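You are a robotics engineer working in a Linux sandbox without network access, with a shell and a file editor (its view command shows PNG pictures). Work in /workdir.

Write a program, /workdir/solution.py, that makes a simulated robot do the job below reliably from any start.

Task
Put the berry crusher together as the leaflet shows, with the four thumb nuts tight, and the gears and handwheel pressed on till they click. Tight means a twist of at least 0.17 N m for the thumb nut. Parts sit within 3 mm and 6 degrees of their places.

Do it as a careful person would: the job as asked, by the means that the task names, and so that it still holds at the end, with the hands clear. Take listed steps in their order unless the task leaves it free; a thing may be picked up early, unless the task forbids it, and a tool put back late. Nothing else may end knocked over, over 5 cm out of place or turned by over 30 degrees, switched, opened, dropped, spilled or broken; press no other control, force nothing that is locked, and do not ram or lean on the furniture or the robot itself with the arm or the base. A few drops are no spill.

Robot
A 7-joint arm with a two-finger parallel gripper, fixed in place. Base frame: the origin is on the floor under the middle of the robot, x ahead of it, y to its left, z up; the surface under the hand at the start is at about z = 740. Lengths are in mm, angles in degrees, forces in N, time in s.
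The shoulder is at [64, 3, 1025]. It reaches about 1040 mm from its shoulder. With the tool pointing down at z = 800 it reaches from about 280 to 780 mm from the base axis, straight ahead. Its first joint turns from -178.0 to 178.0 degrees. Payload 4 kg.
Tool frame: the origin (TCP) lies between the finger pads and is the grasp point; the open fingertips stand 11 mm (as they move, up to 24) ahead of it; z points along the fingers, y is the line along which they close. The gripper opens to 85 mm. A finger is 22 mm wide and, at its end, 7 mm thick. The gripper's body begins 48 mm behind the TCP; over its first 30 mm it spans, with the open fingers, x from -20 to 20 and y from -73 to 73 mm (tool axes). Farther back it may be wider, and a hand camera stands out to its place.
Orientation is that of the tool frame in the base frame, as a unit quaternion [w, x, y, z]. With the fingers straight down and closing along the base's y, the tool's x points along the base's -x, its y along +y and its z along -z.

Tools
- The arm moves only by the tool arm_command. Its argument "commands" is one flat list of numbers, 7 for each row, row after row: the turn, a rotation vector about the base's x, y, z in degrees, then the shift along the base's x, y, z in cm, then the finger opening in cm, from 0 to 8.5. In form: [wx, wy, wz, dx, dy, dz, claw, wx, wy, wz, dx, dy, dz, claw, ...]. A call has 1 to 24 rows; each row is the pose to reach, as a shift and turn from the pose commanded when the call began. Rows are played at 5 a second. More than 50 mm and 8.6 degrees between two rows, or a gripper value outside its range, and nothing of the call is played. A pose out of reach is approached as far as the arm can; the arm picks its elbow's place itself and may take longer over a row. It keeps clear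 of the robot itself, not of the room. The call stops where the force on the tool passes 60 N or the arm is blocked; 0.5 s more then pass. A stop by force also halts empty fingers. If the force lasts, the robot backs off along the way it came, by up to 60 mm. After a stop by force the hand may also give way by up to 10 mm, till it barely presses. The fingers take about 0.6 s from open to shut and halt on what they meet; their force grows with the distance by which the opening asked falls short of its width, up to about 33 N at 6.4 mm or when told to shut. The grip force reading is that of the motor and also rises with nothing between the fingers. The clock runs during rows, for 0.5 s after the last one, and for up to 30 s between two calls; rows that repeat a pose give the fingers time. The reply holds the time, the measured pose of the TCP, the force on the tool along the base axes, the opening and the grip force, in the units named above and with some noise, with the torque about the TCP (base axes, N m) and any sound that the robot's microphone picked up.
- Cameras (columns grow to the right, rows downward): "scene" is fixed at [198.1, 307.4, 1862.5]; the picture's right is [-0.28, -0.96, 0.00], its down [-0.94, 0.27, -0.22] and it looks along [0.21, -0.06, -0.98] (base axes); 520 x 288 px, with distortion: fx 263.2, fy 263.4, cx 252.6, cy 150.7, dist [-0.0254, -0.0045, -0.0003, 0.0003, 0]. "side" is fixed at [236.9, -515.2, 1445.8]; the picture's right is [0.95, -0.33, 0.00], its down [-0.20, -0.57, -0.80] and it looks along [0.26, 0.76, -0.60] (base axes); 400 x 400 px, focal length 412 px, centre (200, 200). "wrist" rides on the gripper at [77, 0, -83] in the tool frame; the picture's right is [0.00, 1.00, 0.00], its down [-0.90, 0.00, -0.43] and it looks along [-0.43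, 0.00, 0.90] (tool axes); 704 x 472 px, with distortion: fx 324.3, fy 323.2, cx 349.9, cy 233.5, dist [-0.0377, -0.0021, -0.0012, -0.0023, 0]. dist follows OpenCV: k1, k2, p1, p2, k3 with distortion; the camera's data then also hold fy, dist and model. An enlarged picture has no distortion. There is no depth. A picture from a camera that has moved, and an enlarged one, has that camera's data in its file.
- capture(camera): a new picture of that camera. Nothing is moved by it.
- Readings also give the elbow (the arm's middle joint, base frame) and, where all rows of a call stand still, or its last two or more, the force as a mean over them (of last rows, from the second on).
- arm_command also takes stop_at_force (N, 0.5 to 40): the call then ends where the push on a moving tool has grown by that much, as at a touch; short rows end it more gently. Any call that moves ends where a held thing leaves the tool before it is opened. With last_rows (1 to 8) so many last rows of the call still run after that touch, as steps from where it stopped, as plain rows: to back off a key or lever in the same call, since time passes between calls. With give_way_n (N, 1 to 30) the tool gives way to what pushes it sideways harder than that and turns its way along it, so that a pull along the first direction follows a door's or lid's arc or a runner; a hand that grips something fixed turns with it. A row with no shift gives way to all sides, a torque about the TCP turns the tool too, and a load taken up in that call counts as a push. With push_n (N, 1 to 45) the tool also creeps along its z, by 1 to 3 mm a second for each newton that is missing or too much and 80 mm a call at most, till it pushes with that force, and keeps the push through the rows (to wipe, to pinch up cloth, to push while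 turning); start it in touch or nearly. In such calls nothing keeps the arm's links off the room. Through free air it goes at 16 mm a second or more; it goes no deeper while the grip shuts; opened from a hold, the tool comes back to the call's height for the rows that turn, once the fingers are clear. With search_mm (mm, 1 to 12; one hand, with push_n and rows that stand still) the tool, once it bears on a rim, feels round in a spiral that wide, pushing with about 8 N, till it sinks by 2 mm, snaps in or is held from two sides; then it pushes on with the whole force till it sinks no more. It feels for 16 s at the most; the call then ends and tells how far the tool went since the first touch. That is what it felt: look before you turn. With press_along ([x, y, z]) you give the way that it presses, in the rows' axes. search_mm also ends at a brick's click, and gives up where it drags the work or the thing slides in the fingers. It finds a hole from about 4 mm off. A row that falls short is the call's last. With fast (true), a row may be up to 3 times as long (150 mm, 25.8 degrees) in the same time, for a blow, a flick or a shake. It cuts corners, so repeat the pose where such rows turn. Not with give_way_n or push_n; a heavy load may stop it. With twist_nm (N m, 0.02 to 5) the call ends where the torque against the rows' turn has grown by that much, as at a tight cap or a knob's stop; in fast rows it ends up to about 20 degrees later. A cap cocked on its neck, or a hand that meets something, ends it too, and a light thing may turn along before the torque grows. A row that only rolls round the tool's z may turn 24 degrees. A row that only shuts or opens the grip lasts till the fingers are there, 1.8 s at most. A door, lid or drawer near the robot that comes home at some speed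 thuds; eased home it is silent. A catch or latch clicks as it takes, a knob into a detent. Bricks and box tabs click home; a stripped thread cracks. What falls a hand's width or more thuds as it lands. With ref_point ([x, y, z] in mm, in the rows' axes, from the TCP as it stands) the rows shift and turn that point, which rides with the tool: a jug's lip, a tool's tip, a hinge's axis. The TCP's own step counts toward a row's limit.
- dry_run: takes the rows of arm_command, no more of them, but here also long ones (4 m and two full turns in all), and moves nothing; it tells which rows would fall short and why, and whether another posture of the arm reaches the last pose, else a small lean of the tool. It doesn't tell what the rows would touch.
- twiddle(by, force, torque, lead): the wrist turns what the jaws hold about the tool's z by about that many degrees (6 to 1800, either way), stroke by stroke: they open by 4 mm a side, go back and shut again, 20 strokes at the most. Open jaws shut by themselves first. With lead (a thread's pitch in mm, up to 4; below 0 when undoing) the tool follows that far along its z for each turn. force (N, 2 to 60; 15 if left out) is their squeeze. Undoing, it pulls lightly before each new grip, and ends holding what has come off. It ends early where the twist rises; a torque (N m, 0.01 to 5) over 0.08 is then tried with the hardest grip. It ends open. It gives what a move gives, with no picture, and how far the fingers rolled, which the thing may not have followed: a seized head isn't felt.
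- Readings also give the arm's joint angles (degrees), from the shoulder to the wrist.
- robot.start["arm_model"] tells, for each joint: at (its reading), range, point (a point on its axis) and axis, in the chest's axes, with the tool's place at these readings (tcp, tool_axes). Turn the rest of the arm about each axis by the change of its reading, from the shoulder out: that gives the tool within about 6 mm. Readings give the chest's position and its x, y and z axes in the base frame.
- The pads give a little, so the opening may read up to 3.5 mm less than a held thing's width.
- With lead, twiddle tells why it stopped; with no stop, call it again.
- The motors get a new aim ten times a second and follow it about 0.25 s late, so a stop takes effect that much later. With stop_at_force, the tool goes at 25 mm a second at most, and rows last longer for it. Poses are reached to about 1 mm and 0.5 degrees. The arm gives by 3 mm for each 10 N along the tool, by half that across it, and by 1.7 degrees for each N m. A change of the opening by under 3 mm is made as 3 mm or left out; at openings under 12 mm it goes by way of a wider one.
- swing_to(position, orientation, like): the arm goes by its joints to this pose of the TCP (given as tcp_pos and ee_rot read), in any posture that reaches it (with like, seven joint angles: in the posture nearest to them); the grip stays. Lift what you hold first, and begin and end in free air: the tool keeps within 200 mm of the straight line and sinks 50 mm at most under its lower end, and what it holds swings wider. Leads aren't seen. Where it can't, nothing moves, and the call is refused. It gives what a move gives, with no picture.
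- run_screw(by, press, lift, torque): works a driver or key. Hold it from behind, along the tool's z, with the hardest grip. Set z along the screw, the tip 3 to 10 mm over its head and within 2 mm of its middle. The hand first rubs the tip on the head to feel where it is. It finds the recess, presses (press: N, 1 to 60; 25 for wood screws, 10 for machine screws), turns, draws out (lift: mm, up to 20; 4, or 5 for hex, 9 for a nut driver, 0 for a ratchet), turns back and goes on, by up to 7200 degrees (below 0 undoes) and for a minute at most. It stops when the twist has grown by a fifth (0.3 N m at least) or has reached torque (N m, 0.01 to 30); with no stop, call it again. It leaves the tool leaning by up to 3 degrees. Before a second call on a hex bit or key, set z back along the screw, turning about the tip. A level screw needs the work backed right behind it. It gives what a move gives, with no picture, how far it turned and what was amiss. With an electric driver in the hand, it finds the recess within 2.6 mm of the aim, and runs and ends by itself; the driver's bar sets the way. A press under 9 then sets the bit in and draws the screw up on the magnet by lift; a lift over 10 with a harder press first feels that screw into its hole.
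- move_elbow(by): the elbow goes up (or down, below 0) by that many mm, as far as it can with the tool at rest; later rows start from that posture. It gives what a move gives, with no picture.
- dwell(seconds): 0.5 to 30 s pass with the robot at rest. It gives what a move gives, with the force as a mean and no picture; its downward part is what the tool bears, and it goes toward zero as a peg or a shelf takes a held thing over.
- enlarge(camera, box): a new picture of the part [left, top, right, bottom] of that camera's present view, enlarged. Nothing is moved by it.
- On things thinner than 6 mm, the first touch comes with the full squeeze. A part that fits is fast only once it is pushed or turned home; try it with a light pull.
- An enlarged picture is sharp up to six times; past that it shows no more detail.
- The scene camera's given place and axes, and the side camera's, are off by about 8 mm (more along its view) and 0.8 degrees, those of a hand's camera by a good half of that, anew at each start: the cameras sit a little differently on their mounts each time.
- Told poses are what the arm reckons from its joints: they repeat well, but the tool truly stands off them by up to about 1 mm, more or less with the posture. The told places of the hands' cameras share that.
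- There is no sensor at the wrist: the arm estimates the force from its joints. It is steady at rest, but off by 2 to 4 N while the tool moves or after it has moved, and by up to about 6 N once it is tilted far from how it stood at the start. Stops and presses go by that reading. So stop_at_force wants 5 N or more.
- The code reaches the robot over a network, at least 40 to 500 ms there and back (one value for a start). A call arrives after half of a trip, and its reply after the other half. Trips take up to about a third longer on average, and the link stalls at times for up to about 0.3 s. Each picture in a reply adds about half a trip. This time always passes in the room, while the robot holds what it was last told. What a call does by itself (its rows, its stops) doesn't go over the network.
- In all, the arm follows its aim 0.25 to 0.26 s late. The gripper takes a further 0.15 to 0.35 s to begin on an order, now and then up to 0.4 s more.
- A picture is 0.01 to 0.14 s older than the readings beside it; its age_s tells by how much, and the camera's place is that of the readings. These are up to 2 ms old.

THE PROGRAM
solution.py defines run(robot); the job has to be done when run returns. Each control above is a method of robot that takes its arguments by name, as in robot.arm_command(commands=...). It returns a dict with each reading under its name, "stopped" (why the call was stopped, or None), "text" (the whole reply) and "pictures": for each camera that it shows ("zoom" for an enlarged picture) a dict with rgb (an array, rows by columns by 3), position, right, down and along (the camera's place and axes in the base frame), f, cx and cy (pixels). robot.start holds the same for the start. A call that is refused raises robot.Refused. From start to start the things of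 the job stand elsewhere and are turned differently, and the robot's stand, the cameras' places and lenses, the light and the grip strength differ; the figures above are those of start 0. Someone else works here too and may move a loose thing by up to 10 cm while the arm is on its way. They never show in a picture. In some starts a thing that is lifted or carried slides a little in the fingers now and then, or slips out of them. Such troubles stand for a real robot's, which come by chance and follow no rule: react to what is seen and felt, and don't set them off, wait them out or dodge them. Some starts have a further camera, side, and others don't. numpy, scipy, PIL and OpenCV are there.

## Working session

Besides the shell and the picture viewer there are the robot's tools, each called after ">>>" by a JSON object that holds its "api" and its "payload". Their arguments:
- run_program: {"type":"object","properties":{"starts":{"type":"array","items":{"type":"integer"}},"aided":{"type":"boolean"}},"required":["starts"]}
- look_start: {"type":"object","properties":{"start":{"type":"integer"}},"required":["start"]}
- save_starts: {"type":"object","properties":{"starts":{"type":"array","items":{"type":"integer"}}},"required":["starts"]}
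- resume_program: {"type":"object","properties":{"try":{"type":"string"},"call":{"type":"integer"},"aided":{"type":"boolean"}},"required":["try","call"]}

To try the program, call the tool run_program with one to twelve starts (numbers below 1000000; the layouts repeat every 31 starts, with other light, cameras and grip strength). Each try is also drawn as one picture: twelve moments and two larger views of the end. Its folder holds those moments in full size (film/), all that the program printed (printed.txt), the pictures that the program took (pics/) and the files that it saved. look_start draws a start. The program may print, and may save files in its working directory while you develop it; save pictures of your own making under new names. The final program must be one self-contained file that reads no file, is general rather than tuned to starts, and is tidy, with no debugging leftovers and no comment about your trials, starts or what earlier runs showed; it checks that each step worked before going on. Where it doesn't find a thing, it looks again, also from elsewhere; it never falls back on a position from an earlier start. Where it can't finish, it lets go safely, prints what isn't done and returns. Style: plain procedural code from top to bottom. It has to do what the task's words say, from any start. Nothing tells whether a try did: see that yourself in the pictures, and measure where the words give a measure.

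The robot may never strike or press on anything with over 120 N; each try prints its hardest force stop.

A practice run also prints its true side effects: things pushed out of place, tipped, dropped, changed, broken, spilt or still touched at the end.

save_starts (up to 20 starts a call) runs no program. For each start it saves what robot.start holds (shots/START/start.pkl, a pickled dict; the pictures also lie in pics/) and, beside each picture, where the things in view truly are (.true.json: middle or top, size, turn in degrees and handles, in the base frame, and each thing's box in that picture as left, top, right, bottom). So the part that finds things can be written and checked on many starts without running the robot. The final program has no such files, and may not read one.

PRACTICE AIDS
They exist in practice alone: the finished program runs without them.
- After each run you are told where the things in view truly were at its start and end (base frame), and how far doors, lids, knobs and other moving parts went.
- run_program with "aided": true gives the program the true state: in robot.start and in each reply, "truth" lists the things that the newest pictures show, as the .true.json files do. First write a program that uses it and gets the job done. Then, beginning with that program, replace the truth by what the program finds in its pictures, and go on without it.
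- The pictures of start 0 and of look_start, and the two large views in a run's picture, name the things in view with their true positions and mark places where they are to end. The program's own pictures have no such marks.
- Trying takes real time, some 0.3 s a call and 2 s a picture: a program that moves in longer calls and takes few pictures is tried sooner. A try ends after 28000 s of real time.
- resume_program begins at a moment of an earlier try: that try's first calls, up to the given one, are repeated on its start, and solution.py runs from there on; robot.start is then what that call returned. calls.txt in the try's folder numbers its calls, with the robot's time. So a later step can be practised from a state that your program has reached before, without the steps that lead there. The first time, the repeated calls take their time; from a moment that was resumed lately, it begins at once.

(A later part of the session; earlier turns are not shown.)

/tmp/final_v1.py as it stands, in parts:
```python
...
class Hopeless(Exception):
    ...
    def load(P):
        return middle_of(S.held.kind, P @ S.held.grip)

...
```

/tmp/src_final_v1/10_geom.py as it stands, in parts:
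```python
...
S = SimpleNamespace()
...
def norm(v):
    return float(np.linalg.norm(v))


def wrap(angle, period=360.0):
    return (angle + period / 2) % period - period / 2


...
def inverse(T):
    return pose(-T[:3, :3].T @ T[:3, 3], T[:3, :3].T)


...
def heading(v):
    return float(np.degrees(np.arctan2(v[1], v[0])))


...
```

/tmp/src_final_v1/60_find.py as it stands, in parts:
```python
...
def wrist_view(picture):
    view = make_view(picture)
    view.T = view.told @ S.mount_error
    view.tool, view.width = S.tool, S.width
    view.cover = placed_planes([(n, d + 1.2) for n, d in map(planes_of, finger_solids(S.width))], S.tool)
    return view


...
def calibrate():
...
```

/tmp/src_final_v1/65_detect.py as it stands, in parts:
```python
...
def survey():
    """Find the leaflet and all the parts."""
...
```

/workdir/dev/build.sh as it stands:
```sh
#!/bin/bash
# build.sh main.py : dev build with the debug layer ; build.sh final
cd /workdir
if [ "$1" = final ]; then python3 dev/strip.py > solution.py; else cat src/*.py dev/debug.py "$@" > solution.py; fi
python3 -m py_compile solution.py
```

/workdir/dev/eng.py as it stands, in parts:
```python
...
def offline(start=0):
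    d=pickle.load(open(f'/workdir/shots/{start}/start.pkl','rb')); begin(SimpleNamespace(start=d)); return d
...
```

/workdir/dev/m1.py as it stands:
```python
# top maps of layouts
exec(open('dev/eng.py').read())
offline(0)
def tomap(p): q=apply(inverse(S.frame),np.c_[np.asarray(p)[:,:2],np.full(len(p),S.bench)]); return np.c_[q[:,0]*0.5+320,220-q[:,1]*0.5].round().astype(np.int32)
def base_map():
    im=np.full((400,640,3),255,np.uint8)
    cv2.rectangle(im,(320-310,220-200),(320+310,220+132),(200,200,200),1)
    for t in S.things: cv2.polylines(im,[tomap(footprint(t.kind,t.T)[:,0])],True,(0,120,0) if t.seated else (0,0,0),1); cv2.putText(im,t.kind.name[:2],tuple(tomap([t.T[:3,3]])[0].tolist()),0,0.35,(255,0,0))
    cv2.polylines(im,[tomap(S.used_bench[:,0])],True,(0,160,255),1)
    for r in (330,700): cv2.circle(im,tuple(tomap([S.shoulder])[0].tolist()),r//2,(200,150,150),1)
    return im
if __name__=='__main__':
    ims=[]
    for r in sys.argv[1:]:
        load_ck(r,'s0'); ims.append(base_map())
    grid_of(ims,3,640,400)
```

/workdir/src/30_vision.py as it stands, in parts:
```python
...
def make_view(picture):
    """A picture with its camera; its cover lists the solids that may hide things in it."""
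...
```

View /workdir/runs/027_start19/film.png

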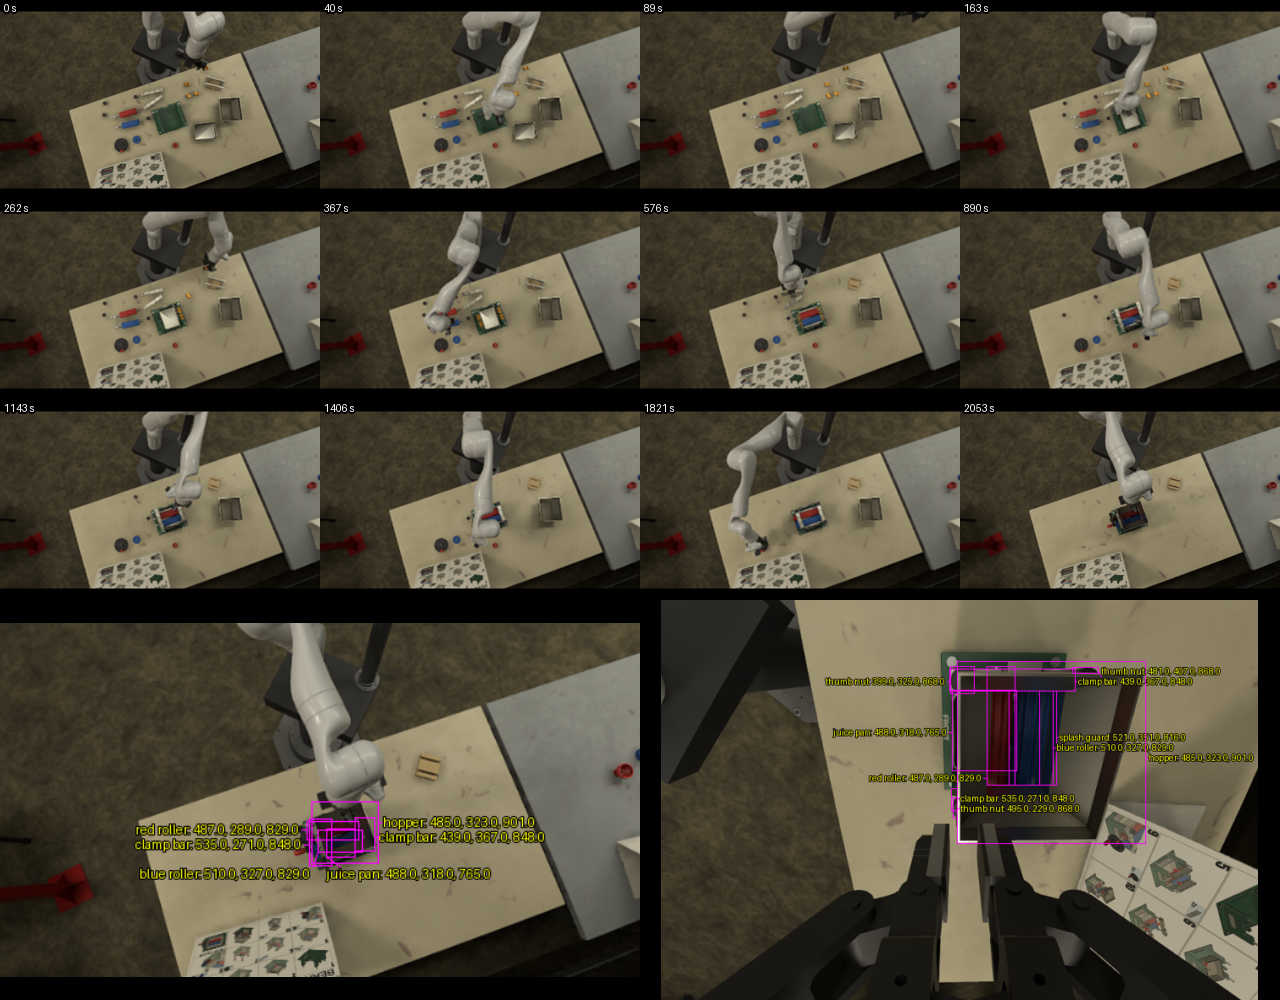

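View /workdir/runs/027_start20/film.png

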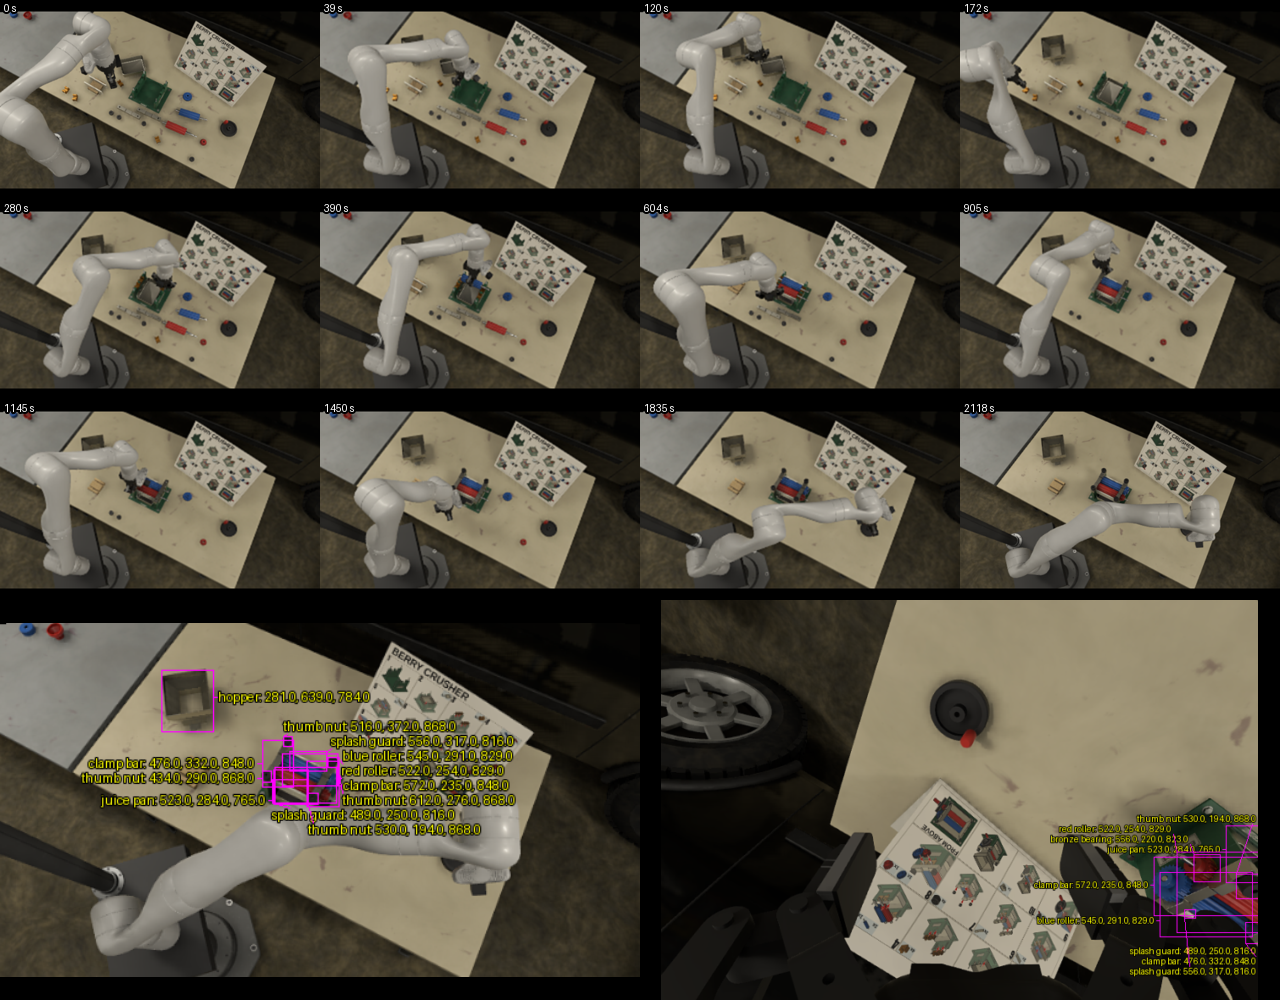

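View /workdir/runs/027_start21/film.png

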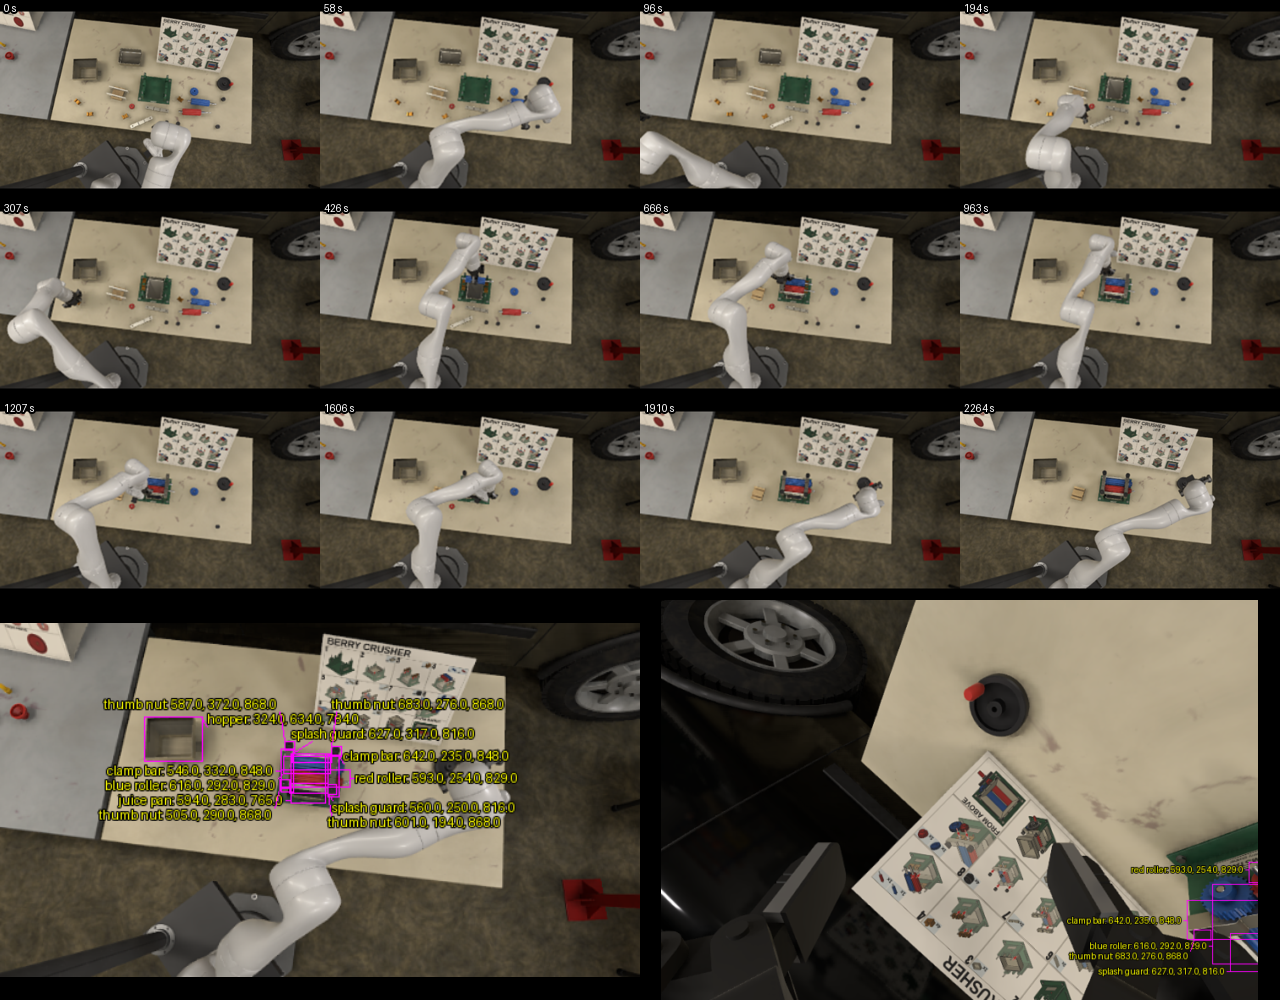

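```bash
cd /workdir; ls runs/027_start20 runs/027_start20/film; ls runs/027_start20/pics | tail -70 | tr '\n' ' '; tail -5 runs/027_start20/calls.txt | cut -c1-250; cat dev/resume.sh dev/t3.py dev/debug.py
```

```text
runs/027_start20:
calls.txt
film
film.png
pics
printed.txt
solution.py

runs/027_start20/film:
00_0s.png
01_39s.png
02_120s.png
03_172s.png
04_280s.png
05_390s.png
06_604s.png
07_905s.png
08_1145s.png
09_1450s.png
10_1835s.png
11_2118s.png
639_zoom.json 639_zoom.png 641_zoom.json 641_zoom.png 645_zoom.json 645_zoom.png 648_zoom.json 648_zoom.png 650_zoom.json 650_zoom.png 654_zoom.json 654_zoom.png 656_zoom.json 656_zoom.png 658_zoom.json 658_zoom.png 662_zoom.json 662_zoom.png 664_zoom.json 664_zoom.png 666_zoom.json 666_zoom.png 670_zoom.json 670_zoom.png 672_zoom.json 672_zoom.png 674_zoom.json 674_zoom.png 679_zoom.json 679_zoom.png 681_zoom.json 681_zoom.png 683_zoom.json 683_zoom.png 687_zoom.json 687_zoom.png 689_zoom.json 689_zoom.png 691_zoom.json 691_zoom.png 695_zoom.json 695_zoom.png 697_zoom.json 697_zoom.png 699_zoom.json 699_zoom.png 703_zoom.json 703_zoom.png 705_zoom.json 705_zoom.png 707_zoom.json 707_zoom.png 712_zoom.json 712_zoom.png 714_zoom.json 714_zoom.png 716_zoom.json 716_zoom.png 720_zoom.json 720_zoom.png 722_zoom.json 722_zoom.png 724_zoom.json 724_zoom.png 728_zoom.json 728_zoom.png 730_zoom.json 730_zoom.png 732_zoom.json 732_zoom.png 668 2104.9 s arm_command
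669 2105.2 s enlarge
670 2109.8 s arm_command
671 2110.1 s enlarge
672 2117.4 s arm_command
#!/bin/bash
# resume.sh run label main.py
cd /workdir
python3 - "$@" <<'PY'
import sys,pickle,base64,glob
f=glob.glob(f'runs/{sys.argv[1]}*/ck_{sys.argv[2]}.pkl')[0]; b=open(f,'rb').read()
open('/tmp/state.py','w').write(f"_STATE={base64.b64encode(b)!r}\n"); print('try',f.split('/')[1],'call',pickle.loads(b)['N'][1])
PY
dev/build.sh /tmp/state.py $3
_fit_part, _survey, _make_steps, _leave = fit_part, survey, make_steps, leave
def fit_part(step): _fit_part(step); checkpoint(f's{sum(t.seated for t in S.things)-1}')
def survey(): _survey(); checkpoint('s0')
def leave(step):
    import resource; log('END', step and step.name, 'rss', resource.getrusage(resource.RUSAGE_SELF).ru_maxrss//1024); _leave(step)
if '_STATE' in globals():
    def begin(robot): restore(robot)
    def calibrate(): pass
    def survey(): pass
    def make_steps(): return _make_steps()[sum(t.seated for t in S.things)-1:]

# ---- debugging layer (practice only)
import pickle, base64, time as _time
_LOG = open('log.txt', 'w')
def log(*a):
    print(*[np.round(x, 2).tolist() if isinstance(x, np.ndarray) else round(float(x), 2) if isinstance(x, (float, np.floating)) else x for x in a], file=_LOG, flush=True)
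_N = [0, 0, 0]
def keep_view(v):
    _N[0] += 1; v.n = _N[0]
    d = {k: getattr(v, k) for k in ('told', 'T', 'focal', 'centre', 'dist', 'tool')}
    d['width'] = S.width; d['png'] = cv2.imencode('.png', v.rgb)[1]
    d['things'] = [(t.kind.name, t.T, t.seated, t.grip if t is S.held else None) for t in S.things]; d['tint'] = S.tint
    pickle.dump(d, open(f'v{v.n:03d}.pkl', 'wb'))
    return v
_wrist_view = wrist_view
def wrist_view(p):
    v = keep_view(_wrist_view(p)); log('   view', v.n, 'call', _N[1]); return v
def show(view, items, cover=()):
    im = getattr(view, 'drawn', None)
    if im is None:
        im = cv2.resize((255 * (view.rgb[:, :, ::-1] / 255.) ** 0.75).astype(np.uint8), None, fx=2, fy=2, interpolation=cv2.INTER_CUBIC)
    for m, T in items:
        e = visible_edges(view, m, T, cover)
        for p, a in zip((e.pixels + 0.5) * 2 - 0.5, e.along):
            cv2.line(im, tuple(np.rint((p - a * 1.5) * 16).astype(int).tolist()), tuple(np.rint((p + a * 1.5) * 16).astype(int).tolist()), (255, 0, 255), 1, cv2.LINE_AA, 4)
    view.drawn = im
    cv2.imwrite(f's{view.n:03d}.jpg', im, [cv2.IMWRITE_JPEG_QUALITY, 88])
class _Robot:
    def __init__(self, r): self.r, self.start, self.Refused = r, r.start, r.Refused
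    def __getattr__(self, name):
        def call(**k):
            _N[1] += 1
            out = getattr(self.r, name)(**k)
            _N[2] = out.get('time', _N[2])
            extra = [l for l in out['text'].split('\n') if l and not l.startswith(_PLAIN)]
            if name not in ('capture', 'enlarge') and (extra or out.get('stopped')): log('   >>', _N[1], name, ' / '.join(extra)[:420])
            return out
        return call
_PLAIN = ('time:', 'tcp_pos', 'ee_rot', 'contact_force', 'moment', 'width', 'grasp_force', 'joint angles', 'elbow', 'chest', 'mean force', 'joints allow', 'stops so far')
_begin = begin
def begin(robot): _begin(_Robot(robot))
def checkpoint(label):
    d = {k: v for k, v in vars(S).items() if k not in ('robot', 'kinds', 'hands', 'things', 'held', 'channels')}
    d['things'] = [{**vars(t), 'kind': t.kind.name, 'is_held': t is S.held} for t in S.things]; d['N'] = list(_N)
    pickle.dump(d, open(f'ck_{label}.pkl', 'wb')); log('== checkpoint', label, 'call', _N[1], 't', _N[2], 'j', S.joints.round())
def restore(robot):
    d = pickle.loads(base64.b64decode(_STATE)); _N[:] = d.pop('N')
    vars(S).update(last_seen=None, shunned=[], fastened=False); vars(S).update(d); S.last_seen = S.last_seen if isinstance(S.last_seen, dict) else {}; S.robot = _Robot(robot); S.kinds = make_kinds(); S.hands = {}; S.channels = []
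    S.things = [SimpleNamespace(**{'stray': False, **t, 'kind': S.kinds[t['kind']]}) for t in d['things']]
    S.held = next((t for t in S.things if t.is_held), None)
```

>>> {"api": "save_starts", "payload": {"starts": [16,17,18,19,20,21,22,23,24,25]}}

```text
shots/16: start.pkl, pics/000_scene.true.json, pics/000_wrist.true.json, pics/000_side.true.json
shots/17: start.pkl, pics/000_scene.true.json, pics/000_wrist.true.json, pics/000_side.true.json
shots/18: start.pkl, pics/000_scene.true.json, pics/000_wrist.true.json, pics/000_side.true.json
shots/19: start.pkl, pics/000_scene.true.json, pics/000_wrist.true.json, pics/000_side.true.json
shots/20: start.pkl, pics/000_scene.true.json, pics/000_wrist.true.json, pics/000_side.true.json
shots/21: start.pkl, pics/000_scene.true.json, pics/000_wrist.true.json, pics/000_side.true.json
shots/22: start.pkl, pics/000_scene.true.json, pics/000_wrist.true.json, pics/000_side.true.json
shots/23: start.pkl, pics/000_scene.true.json, pics/000_wrist.true.json, pics/000_side.true.json
shots/24: start.pkl, pics/000_scene.true.json, pics/000_wrist.true.json, pics/000_side.true.json
shots/25: start.pkl, pics/000_scene.true.json, pics/000_wrist.true.json, pics/000_side.true.json
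```

```bash
cd /workdir; ls shots; cat dev/eng.py; cat dev/m4.py dev/o1.py | head -120
```

```text
0
1
10
11
12
13
14
15
16
17
18
19
2
20
21
22
23
24
25
3
4
5
6
7
8
9
import glob,pickle,sys,json,time
for _f in sorted(glob.glob('/workdir/src/[0-8]*.py')): exec(compile(open(_f).read(),_f,'exec'))
np.set_printoptions(precision=2,suppress=True,linewidth=170)
CAL0=np.array([-0.45,0.03,-0.22,1.75,-0.08,-3.0])
def calT(c): return pose(c[3:],rotation(c[:3]))
def loadv(n,cal=None,run='005_start0'):
    p=pickle.load(open(f'/workdir/runs/{run}/{n}.pkl','rb')); v=make_view(p); v.name=n
    v.T=v.told@calT(CAL0 if cal is None else cal); v.tool=pose(p['tcp'],p['R'])
    v.cover=placed_planes([planes_of(s) for s in mirrored([box(-13,13,41,75,-70,13)],1)],v.tool)
    return v
def draw(view,items,s=1,cover=(),crop=False,gamma=0.75):
    im=(255*(view.rgb[:,:,::-1]/255.)**gamma).astype(np.uint8)
    im=cv2.resize(im,None,fx=s,fy=s,interpolation=cv2.INTER_CUBIC); allp=[]
    for m,T in items:
        e=visible_edges(view,m,T,cover)
        for p,a in zip(e.pixels,e.along):
            p=(p+0.5)*s-0.5; allp.append(p)
            cv2.line(im,tuple(np.rint((p-a*1.5)*16).astype(int).tolist()),tuple(np.rint((p+a*1.5)*16).astype(int).tolist()),(255,0,255),1,cv2.LINE_AA,4)
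    if crop and allp:
        a=np.maximum(np.min(allp,0)-20,0).astype(int); b=(np.max(allp,0)+20).astype(int); im=im[a[1]:b[1],a[0]:b[0]]
    return np.ascontiguousarray(im)
def stack(rows,name='/tmp/a.png'):
    def pad(i,h,w): return cv2.copyMakeBorder(i,0,h-i.shape[0],0,w-i.shape[1],0)
    R=[np.hstack([pad(i,max(j.shape[0] for j in r),i.shape[1]+4) for i in r]) for r in rows]
    cv2.imwrite(name,np.vstack([pad(i,i.shape[0]+4,max(j.shape[1] for j in R)) for i in R]))
def fitbox(im,w,h):
    s=min(w/im.shape[1],h/im.shape[0]); return cv2.resize(im,None,fx=s,fy=s,interpolation=cv2.INTER_AREA if s<1 else cv2.INTER_CUBIC)
def grid_of(ims,cols,w=420,h=300,name='/tmp/a.png'):
    ims=[fitbox(i,w,h) for i in ims]; stack([ims[i:i+cols] for i in range(0,len(ims),cols)],name)
def param_fit(build,P,free,views,T,step=2.0137,spreads=(1.5,1,1,.7,.5,.4,.3,.3),cal=False,perview=0.3,dofs=((X,Y),(Z,)),verbose=True):
    """fit shape parameters + pose (+ mount, + small per-view shifts)"""
    P=dict(P); base={id(v):v.T.copy() for v in views}; off=np.zeros((len(views),6)); c=np.zeros(6)
    for sp in spreads:
        m=make_model(*build(**P),step=step); D=[]
        for k in free:
            m2=make_model(*build(**{**P,k:P[k]+1e-4}),step=step)
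            if len(m2.points)!=len(m.points): m2=make_model(*build(**{**P,k:P[k]-1e-4}),step=step); D.append((m.points-m2.points)/1e-4)
            else: D.append((m2.points-m.points)/1e-4)
        mo=twists(T,*dofs); n0=len(free); n1=n0+len(mo); n2=n1+6; N=n2+6*len(views); H=np.zeros((N,N)); g=np.zeros(N); mets=[]
        for i,v in enumerate(views):
            e=visible_edges(v,m,T)
            if len(e.index)<3: continue
            wd=np.maximum(sp*e.scale,0.9); o,w=nearest_edges(edge_profiles(v,e,int(2.5*wd.max())+2),wd)
            mets.append(((w>0)&(abs(o)<1.3*wd)).mean())
            w=np.sqrt(w)/(1+(o/wd)**2)/np.maximum(0.25*e.scale,0.7)
            J=np.zeros((len(o),N))
            for k in range(n0): J[:,k]=((project(v,e.points+0.05*D[k][e.index]@T[:3,:3].T)-e.pixels)*e.normals).sum(1)/0.05
            J[:,n0:n1]=edge_rates(v,e,mo); cm=twists(v.T,(X,Y,Z),(X,Y,Z))[[3,4,5,0,1,2]]; Jc=-edge_rates(v,e,cm)
            if cal: J[:,n1:n2]=Jc
            J[:,n2+6*i:n2+6*i+6]=Jc
            J*=w[:,None]; H+=J.T@J; g+=J.T@(o*w)
        pri=np.tile(1/(perview*np.array([.15,.15,.15,1,1,1]))**2,len(views))*4
        H[np.diag_indices(N)]+=np.r_[np.full(n2,0.05),pri]; g[n2:]-=pri*off.ravel()
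        d=np.linalg.solve(H,g)
        for k,n in enumerate(free): P[n]+=float(np.clip(d[k],-sp*1.5,sp*1.5))
        T=displaced(T,mo,d[n0:n1]); c+=d[n1:n2]; off+=d[n2:].reshape(-1,6)
        for i,v in enumerate(views): v.T=base[id(v)]@calT(c)@calT(off[i])
    if verbose:
        print({k:round(P[k],2) for k in free}); print('pose',T[:3,3],round(heading(T[:3,0]),2),'met',np.array(mets),'cal',c,'off sd',off.std(0))
    return P,T,make_model(*build(**P),step=step),off
def rv(run,n):
    f=glob.glob((f'/workdir/runs/{run}v{n:03d}.pkl' if run.endswith('/') else f'/workdir/runs/{run}*/v{n:03d}.pkl'))[0]; d=pickle.load(open(f,'rb')); A=d['told']
    v=make_view(dict(rgb=cv2.imdecode(d['png'],1),position=A[:3,3],right=A[:3,0],down=A[:3,1],along=A[:3,2],f=d['focal'][0],fy=d['focal'][1],cx=d['centre'][0]+.5,cy=d['centre'][1]+.5,dist=d['dist']))
    v.T=d['T']; v.tool=d['tool']; v.width=d['width']; v.n=n
    v.cover=placed_planes([(a,b+1.2) for a,b in map(planes_of,finger_solids(d['width']))],v.tool)
    return v
def offline(start=0):
    d=pickle.load(open(f'/workdir/shots/{start}/start.pkl','rb')); begin(SimpleNamespace(start=d)); return d
def log(*a): print(*a)
def show(*a): pass
def world(run,n):
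    f=glob.glob(f'/workdir/runs/{run}*/v{n:03d}.pkl')[0]; d=pickle.load(open(f,'rb'))
    S.things=[SimpleNamespace(kind=S.kinds[a],T=T,seated=s,grip=g,stray=False,level=T[2,3]) for a,T,s,g in d['things']]; S.tint=d['tint']; S.width=d['width']; S.tool=d['tool']
    S.held=next((t for t in S.things if t.grip is not None),None); S.frame=S.things[0].T; S.bench=S.frame[2,3]
    return rv(run,n)
def load_ck(run,label):
    d=pickle.load(open(glob.glob(f'/workdir/runs/{run}*/ck_{label}.pkl')[0],'rb')); d.pop('N'); kinds=S.kinds
    vars(S).update(d); S.things=[SimpleNamespace(**{'stray':False,**t,'kind':kinds[t['kind']]}) for t in d['things']]; S.held=None; S.last_seen={}; S.steps=make_steps()[sum(t.seated for t in S.things)-1:]
def rss():
    import resource; return resource.getrusage(resource.RUSAGE_SELF).ru_maxrss//1024
def fc(T): M=inverse(S.frame)@T; return np.r_[M[:3,3],heading(M[:3,0])].round(1)
# Monte Carlo of drops along the low routes: is there a plan for the part where it lands?
exec(open('dev/m1.py').read().split("if __name__")[0])
import collections
rng=np.random.default_rng(int(sys.argv[1])); steps=make_steps(); tally=collections.Counter(); bad=[]
def log(*a): pass
def decide(step,th):
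    grasps=grasps_for(step.name)
    onward=lambda things: best_plan(pick_options(things, grasps), lambda option: seat_places(step, option), outward(step) * (step.entry + 32), 5)
    if onward([th]): return 'plan'
    if plan_aside(th,onward): return 'aside'
    return 'shove' if plan_shove(th,min(norm(th.kind.model.high - th.kind.model.low) / 4, 30)) else 'NONE'
for run in sys.argv[2:]:
  for k,step in enumerate(steps):
    try: load_ck(run,f's{k}')
    except IndexError: break
    S.shunned=[]
    plan=best_plan(pick_options(loose(step.name), grasps_for(step.name)), lambda option: seat_places(step, option), outward(step) * (step.entry + 32), 5)
    if not plan: continue
    o,place=plan; th=o.thing; kind=th.kind
    S.held=th; th.grip=inverse(o.G); th.width=S.width=o.width; S.aim=raised(th.T@o.G,8); S.joints=posture(S.aim)[0]
    T=pose(outward(step)*(step.entry+32))@pose((S.frame@step.seat)[:3,3],place[:3,:3])@o.G
    poses=[S.aim]
    for P in (low_route(T) or high_route(T,0))+[T]: poses+=line(poses[-1],P,25)
    S.held=None; S.width=85
    n=min(len(poses)-1,int(rng.uniform(3,20))); L=poses[n]@th.grip; h=apply(L,kind.model.corners)[:,2].min()-S.bench; mid=middle_of(kind,L)
    side=np.array(kind.sides[0] if rng.uniform()>(0.25 if h<45 else 0.7) else kind.sides[rng.integers(len(kind.sides))],float)
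    if kind.name=='guard': side=Y
    for attempt in range(200):
        sd=6+h/5+attempt/4; xy=mid[:2]+rng.normal(0,sd,2); yaw=heading(L[:3,0])+rng.normal(0,10+h/3) if side[2]==-1 else rng.uniform(0,360)
        C=flat_pose(*xy,S.bench,yaw)@rest_pose(kind,side)
        ok=[up for up in (0,5,6.3) if clearance(kind.model,raised(C,up+0.1),th)>-0.05]
        if ok: th.T=raised(C,ok[0]); break
    else: print(run,step.name,'no place'); continue
    t=time.time(); r=decide(step,th); tally[r]+=1
    print(run[-7:],step.name,'row',n,'/',len(poses),'h',round(h),'side',side.round(1),'at',apply(inverse(S.frame),middle_of(kind,th.T)).round(),'clear',round(clearance(kind.model,raised(th.T,0.5),th)),r,round(time.time()-t),flush=True)
    if r in('NONE','shove'): bad.append((run,k,S.things.index(th) if False else [i for i,x in enumerate(S.things) if x is th][0],th.T,r)); pickle.dump(bad,open(f'/tmp/bad{sys.argv[1]}.pkl','wb'))
print(tally)
exec(open('dev/eng.py').read())
offline(0)
for run in sys.argv[1:]:
  steps=make_steps(); out=[]; out2=[]
  for k in range(21):
    try: load_ck(run,f's{k}')
    except IndexError: break
    S.shunned=[]
    t=time.time(); P=into_the_open(); t=time.time()-t
    out.append(f'{k}:{norm((P-S.aim)[:3,3]):.0f}/{headroom(S.aim):.0f}'+(f'/{t:.1f}s' if t>.4 else ''))
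    if k>=len(steps): continue
    step=steps[k]
    plan=best_plan(pick_options(loose(step.name), grasps_for(step.name)), lambda option: seat_places(step, option), outward(step) * (step.entry + 32), 5)
    if not plan: continue
    o,place=plan; th=o.thing
    S.held=th; th.grip=inverse(o.G); th.width=S.width=o.width; S.aim=raised(th.T@o.G,8); S.joints=posture(S.aim)[0]
    t=time.time(); P=into_the_open(); t=time.time()-t
    out2.append(f'{step.name[:6]}:{norm((P-S.aim)[:3,3]):.0f}/{headroom(S.aim):.0f}'+(f'/{t:.1f}s' if t>.4 else ''))
  print(run,*out,flush=True); print('     ',*out2,flush=True)
```

```bash
cd /workdir
python3 - <<'EOF'
import json,glob
for s in (20,21):
    seen={}
    for f in glob.glob(f'/workdir/shots/{s}/pics/*.true.json'):
        d=json.load(open(f))
        print(s,f[-22:],type(d), len(d))
        for t in (d if isinstance(d,list) else d.get('things',d)):
            seen[(t['name'],str(t.get('middle',t.get('top'))))]=t
    for k,t in seen.items(): print('  ',{a:b for a,b in t.items() if a!='box'})
EOF
```

```text
20 cs/000_wrist.true.json <class 'dict'> 2
20 ics/000_side.true.json <class 'dict'> 2
20 cs/000_scene.true.json <class 'dict'> 2
   {'name': 'juice pan', 'centre': [474.0, 476.0, 760.0], 'size': [106.0, 140.0, 40.0], 'yaw': 87.0, 'tilt': 0, 'foot_top_z': [740.0, 780.0]}
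   {'name': 'bronze bearing', 'centre': [482.0, 12.0, 753.0], 'size': [21.0, 36.0, 26.0], 'yaw': 3.0, 'tilt': 0, 'foot_top_z': [740.0, 766.0]}
   {'name': 'splash guard', 'centre': [253.0, 436.0, 764.0], 'size': [122.0, 6.0, 40.0], 'yaw': -48.0, 'tilt': 0, 'foot_top_z': [744.0, 784.0]}
   {'name': 'clamp bar', 'centre': [479.0, 163.0, 751.0], 'size': [20.0, 144.0, 22.0], 'yaw': -133.0, 'tilt': 0, 'foot_top_z': [740.0, 762.0]}
   {'name': 'red roller', 'centre': [612.0, 29.0, 759.0], 'size': [39.0, 39.0, 202.0], 'yaw': 51.0, 'tilt': 90, 'foot_top_z': [740.0, 779.0]}
   {'name': 'blue roller', 'centre': [702.0, 86.0, 759.0], 'size': [39.0, 39.0, 182.0], 'yaw': 55.0, 'tilt': 90, 'foot_top_z': [740.0, 779.0]}
   {'name': 'hopper', 'centre': [281.0, 639.0, 784.0], 'size': [156.0, 132.0, 88.0], 'yaw': -96.0, 'tilt': 0, 'foot_top_z': [740.0, 828.0]}
   {'name': 'thumb nut', 'centre': [622.0, -139.0, 750.0], 'size': [25.0, 25.0, 19.0], 'yaw': 117.0, 'tilt': 0, 'foot_top_z': [740.0, 759.0]}
21 cs/000_wrist.true.json <class 'dict'> 2
21 ics/000_side.true.json <class 'dict'> 2
21 cs/000_scene.true.json <class 'dict'> 2
   {'name': 'juice pan', 'centre': [599.0, 550.0, 760.0], 'size': [106.0, 140.0, 40.0], 'yaw': -133.0, 'tilt': 0, 'foot_top_z': [740.0, 780.0]}
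   {'name': 'bronze bearing', 'centre': [343.0, 260.0, 753.0], 'size': [21.0, 36.0, 26.0], 'yaw': 80.0, 'tilt': 0, 'foot_top_z': [740.0, 766.0]}
   {'name': 'splash guard', 'centre': [412.0, 420.0, 764.0], 'size': [122.0, 6.0, 40.0], 'yaw': -53.0, 'tilt': 0, 'foot_top_z': [744.0, 784.0]}
   {'name': 'clamp bar', 'centre': [524.0, 175.0, 751.0], 'size': [20.0, 144.0, 22.0], 'yaw': 41.0, 'tilt': 0, 'foot_top_z': [740.0, 762.0]}
   {'name': 'red roller', 'centre': [696.0, 15.0, 759.0], 'size': [39.0, 39.0, 202.0], 'yaw': 52.0, 'tilt': 90, 'foot_top_z': [740.0, 779.0]}
   {'name': 'blue roller', 'centre': [770.0, 34.0, 759.0], 'size': [39.0, 39.0, 182.0], 'yaw': 46.0, 'tilt': 90, 'foot_top_z': [740.0, 779.0]}
   {'name': 'hopper', 'centre': [324.0, 634.0, 784.0], 'size': [156.0, 132.0, 88.0], 'yaw': -36.0, 'tilt': 0, 'foot_top_z': [740.0, 828.0]}
   {'name': 'thumb nut', 'centre': [894.0, -34.0, 750.0], 'size': [25.0, 25.0, 19.0], 'yaw': 36.0, 'tilt': 0, 'foot_top_z': [740.0, 759.0]}
```

```bash
cd /workdir; sed -n 1070,1092p solution.py; cat dev/p4.py dev/p5.py | head -80; cat runs/027_start20/pics/732_zoom.json
```

```text
def survey():
    """Find the leaflet and all the parts."""
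    S.things = []
    add_thing(S.kinds['frame'], S.frame, seated=True)
    for sweep in SWEEPS:
        kinds = [kind for kind in S.kinds.values() if missing(kind) > 0]
        views = survey_views(*sweep) if kinds else []
        for kind in kinds:
            detect(kind, views, S.frame[:3, 3], 620, missing(kind))
    S.used_bench = cv2.convexHull(np.vstack([footprint(thing.kind, thing.T) for thing in S.things]))
    guards = loose('guard')
    if len(guards) == 2:
        middle = (guards[0].T[:3, 3] + guards[1].T[:3, 3]) / 2
        add_thing(S.kinds['rack'], pose((*middle[:2], S.bench), guards[0].T[:3, :3]))


def loose(name):
    return [thing for thing in S.things if thing.kind.name == name and not thing.seated]


# ---------------------------------------------------------------- finding a part that was moved or has fallen

# all normal plans from the checkpoints of a complete run
exec(open('dev/eng.py').read())
offline(0); steps=make_steps()
for run in sys.argv[1:]:
    out=[]; t=time.time()
    for k,step in enumerate(steps):
        try: load_ck(run,f's{k}')
        except IndexError: break
        S.shunned=[]
        plan=best_plan(pick_options(loose(step.name), grasps_for(step.name)), lambda option: seat_places(step, option), outward(step) * (step.entry + 32), 5)
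        out.append(f'{step.name[:6]}:'+(f'{plan[0].tilt}/{plan[0].cost:.1f}' if plan else 'NONE'))
    print(run,round(time.time()-t),*out,flush=True)
# offline: plan the way from fallen wheel poses to the seat
exec(open('dev/eng.py').read())
offline(0); run=sys.argv[1]; rng=np.random.default_rng(int(sys.argv[2]))
steps=make_steps(); step=steps[17]; name='wheel'
for trial in range(int(sys.argv[3])):
    side=SIDES['wheel'][2 if trial%4 else 1]
    load_ck(run,'s17'); S.shunned=[]; thing=loose(name)[0]; kind=thing.kind
    for _ in range(200):
        p=apply(S.frame,(rng.uniform(100,330),rng.uniform(-200,150),0)); T=flat_pose(*p,rng.uniform(0,360))@rest_pose(kind,side)
        if 330<norm(p[:2]-S.shoulder[:2])<750 and clearance(kind.model,T,thing)>2: break
    thing.T=T; grasps=grasps_for(name); t=time.time(); out=[]; c0=clearance(kind.model,T,thing)
    def plan_onward(things): return best_plan(pick_options(things, grasps), lambda option: seat_places(step, option), outward(step) * (step.entry + 32),5)
    for n in range(5):
        plan=plan_onward([thing])
        if plan: out.append(f'direct tilt {plan[0].tilt} lean {angle_between((thing.T@plan[0].pick)[:3,2],-Z):.0f}'); break
        a=plan_aside(thing,plan_onward)
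        if not a:
            sh=plan_shove(thing,30)
            if not sh: out.append('NONE'); break
            out.append(f'shove {S.frame[:3,:3].T@sh[1]}'); thing.T=pose(sh[1])@thing.T; continue
        o,place=a; out.append(f'[w{o.width} c{o.cost:.1f} side{o.side.round(1)} lean {angle_between((thing.T@o.pick)[:3,2],-Z):.0f}>{angle_between((place@o.G)[:3,2],-Z):.0f} {fc(place)[:2]}]')
        thing.T=place if o.side[2]>-.5 else place @ inverse(rest_pose(kind, o.side)) @ rest_pose(kind, -Z)
    print(side,fc(T)[:2],'r',round(norm(p[:2]-S.shoulder[:2])),'dir',round(wrap(heading(T[:3,2])-heading(p-S.shoulder))),'clr',round(c0),round(time.time()-t),'s',*out,flush=True)
{"position": [763.2, -151.4, 1059.0], "right": [-0.9272, 0.2792, -0.2496], "down": [0.0914, 0.815, 0.5723], "along": [0.3632, 0.5078, -0.7812], "f": 632.6, "cx": 345.7, "cy": 376.8, "age_s": 0.019}
```

```bash
cd /workdir; ls runs/027_start20/pics | grep json | head -60 | tr '\n' ' '; echo; head -70 runs/027_start20/calls.txt | tr '\n' ';'; echo; cat runs/027_start20/pics/003_wrist.json 2>/dev/null; ls runs/027_start20/pics | wc -l; python3 -c "
import pickle
d=pickle.load(open('shots/20/start.pkl','rb')); print(d['arm_model']); print(d['chest position'])"
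```

```text
000_scene.json 000_side.json 000_wrist.json 002_wrist.json 005_wrist.json 008_wrist.json 010_wrist.json 013_wrist.json 017_wrist.json 021_wrist.json 024_wrist.json 026_wrist.json 032_wrist.json 034_wrist.json 037_wrist.json 039_wrist.json 042_wrist.json 044_wrist.json 047_wrist.json 049_wrist.json 052_wrist.json 054_wrist.json 060_wrist.json 062_wrist.json 065_wrist.json 067_wrist.json 072_wrist.json 074_wrist.json 080_wrist.json 084_wrist.json 087_wrist.json 093_wrist.json 095_wrist.json 097_wrist.json 099_wrist.json 104_wrist.json 106_wrist.json 116_wrist.json 118_wrist.json 122_wrist.json 125_wrist.json 127_wrist.json 130_wrist.json 132_wrist.json 137_wrist.json 139_wrist.json 144_wrist.json 146_wrist.json 150_wrist.json 153_wrist.json 155_wrist.json 157_wrist.json 160_wrist.json 164_wrist.json 166_wrist.json 180_wrist.json 183_wrist.json 186_wrist.json 189_wrist.json 191_wrist.json 
1 3.8 s arm_command;2 4.1 s capture;3 6.0 s arm_command;4 6.3 s capture;5 11.8 s arm_command;6 12.1 s capture;7 16.2 s arm_command;8 16.5 s capture;9 20.2 s arm_command;10 20.5 s capture;11 25.4 s arm_command;12 27.6 s arm_command;13 27.9 s capture;14 32.9 s arm_command;15 35.0 s arm_command;16 35.4 s capture;17 39.1 s arm_command;18 39.4 s capture;19 42.7 s arm_command;20 43.0 s capture;21 49.6 s arm_command;22 54.5 s arm_command;23 56.3 s arm_command;24 56.7 s capture;25 59.2 s arm_command;26 59.5 s capture;27 62.0 s arm_command;28 62.3 s capture;29 64.9 s arm_command;30 65.2 s capture;31 67.7 s arm_command;32 68.0 s capture;33 70.6 s arm_command;34 70.8 s capture;35 73.4 s arm_command;36 73.8 s capture;37 76.4 s arm_command;38 76.7 s capture;39 79.2 s arm_command;40 79.5 s capture;41 82.0 s arm_command;42 82.4 s capture;43 113.7 s arm_command;44 120.0 s arm_command;45 122.0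 s arm_command;46 122.2 s capture;47 123.7 s arm_command;48 124.1 s capture;49 126.6 s arm_command;50 126.9 s capture;51 129.1 s arm_command;52 129.4 s capture;53 130.8 s arm_command;54 136.5 s arm_command;55 138.7 s arm_command;56 139.0 s capture;57 140.6 s arm_command;58 140.9 s capture;59 142.6 s arm_command;60 143.8 s arm_command;61 144.9 s arm_command;62 146.1 s arm_command;63 146.4 s capture;64 151.6 s arm_command;65 155.0 s arm_command;66 155.3 s capture;67 157.6 s arm_command;68 159.4 s arm_command;69 159.7 s capture;70 161.8 s arm_command;
456
{'at': [32.69, 11.37, -10.91, 83.12, 2.06, 85.76, 136.59], 'range': [[-175.0, 175.0], [-126.0, 126.0], [-175.0, 175.0], [2.0, 145.0], [-175.0, 175.0], [-117.0, 117.0], [-175.0, 175.0]], 'point': [[60.0, 0.0, -128.4], [62.9, -4.5, 0.0], [101.2, 12.5, 206.3], [131.8, 39.5, 412.7], [278.0, 187.4, 397.4], [354.5, 260.3, 389.5], [354.1, 260.5, 222.0]], 'axis': [[0.0, 0.0, 1.0], [-0.5401, 0.8416, 0.0], [-0.1659, -0.1065, -0.9804], [-0.6865, 0.7262, 0.0373], [-0.7227, -0.6871, 0.0748], [-0.6889, 0.7249, 0.0015], [0.0017, -0.0005, 1.0]], 'slides': [False, False, False, False, False, False, False], 'tcp': [353.8, 260.5, 80.0], 'tool_axes': [[-1.0, -0.0023, 0.0017], [-0.0023, 1.0, 0.0005], [-0.0017, 0.0005, -1.0]]}
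[-0.0, -0.1, 1024.8]
```

```bash
cd /workdir; cat > dev/q1.py <<'EOF'
# replay calibrate + survey of a final-build run from its pics; saves ck_s0.pkl
exec(open('dev/eng.py').read())
def log(*a): pass
def pic(path):
    d=json.load(open(path)); d['rgb']=cv2.imread(path[:-4]+'png')[:,:,::-1]; return d
def pic_view(path,width=85.0):
    p=pic(path); v=make_view(p); S.tool=S.aim=v.told@inverse(S.mount@inverse(S.mount_error)); S.width=width
    return wrist_view(p)
if __name__=='__main__':
  for run in sys.argv[1:]:
    offline(int(run.split('start')[1]))
    files=iter(sorted(f for f in glob.glob(f'runs/{run}/pics/*_wrist.json') if '000_' not in f))
    def travel(*a,**k): pass
    def swing(*a,**k): pass
    def look(): return pic_view(next(files))
    calibrate(); survey()
    d = {k: v for k, v in vars(S).items() if k not in ('robot', 'kinds', 'hands', 'things', 'held', 'channels')}
    d['things'] = [{**vars(t), 'kind': t.kind.name, 'is_held': False} for t in S.things]; d['N'] = [0,0,0]
    pickle.dump(d, open(f'runs/{run}/ck_s0.pkl', 'wb'))
    print(run, S.frame[:3,3], len(S.things), [(t.kind.name, t.T[:2,3].round().tolist(), round(norm(t.T[:2,3]-S.shoulder[:2])), round(wrap(heading(t.T[:3,0])-heading(t.T[:3,3]-S.shoulder)))) for t in S.things if t.kind.name in ('wheel','red gear','blue gear')],flush=True)
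EOF
nproc; for s in 16 17 18 19 20 21 22 23 24 25; do echo 027_start$s; done | xargs -P 4 -n 1 python3 dev/q1.py
```

```text
2
027_start18 [558.78 318.74 740.14] 22 [('wheel', [899.0, 85.0], 843, 23), ('blue gear', [813.0, 221.0], 785, -15), ('red gear', [661.0, 474.0], 766, -34)]
027_start16 [521.98 283.21 739.65] 22 [('wheel', [770.0, 107.0], 718, 68), ('blue gear', [618.0, 377.0], 673, -21), ('red gear', [689.0, 242.0], 674, -3)]
027_start19 [487.26 318.84 739.98] 22 [('wheel', [783.0, 115.0], 732, 38), ('blue gear', [708.0, 188.0], 674, -16), ('red gear', [630.0, 430.0], 714, -29)]
027_start17 [416.99 388.94 740.11] 22 [('wheel', [740.0, 155.0], 697, 41), ('blue gear', [625.0, 6.0], 565, 0), ('red gear', [535.0, 296.0], 560, -25)]
027_start22 [522.8  423.47 739.67] 22 [('wheel', [715.0, 277.0], 711, -103), ('blue gear', [607.0, 534.0], 764, -43), ('red gear', [550.0, 82.0], 497, -4)]
027_start21 [593.84 283.06 740.55] 22 [('wheel', [970.0, 39.0], 911, -60), ('blue gear', [783.0, 119.0], 732, -3), ('red gear', [413.0, 286.0], 454, -33)]
027_start20 [522.44 283.53 740.02] 22 [('wheel', [876.0, -44.0], 817, 112), ('blue gear', [723.0, 202.0], 693, -13), ('red gear', [714.0, -72.0], 658, 13)]
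027_start23 [488.85 316.89 740.23] 22 [('wheel', [742.0, 174.0], 703, 77), ('blue gear', [571.0, 488.0], 706, -37), ('red gear', [646.0, 222.0], 626, -9)]
027_start24 [488.48 388.31 739.53] 22 [('wheel', [844.0, 141.0], 797, -46), ('blue gear', [675.0, 263.0], 669, -17), ('red gear', [660.0, 357.0], 698, -15)]
027_start25 [522.6  353.53 740.08] 22 [('wheel', [792.0, 138.0], 745, 126), ('blue gear', [699.0, 199.0], 669, -11), ('red gear', [637.0, 264.0], 634, -22)]
```

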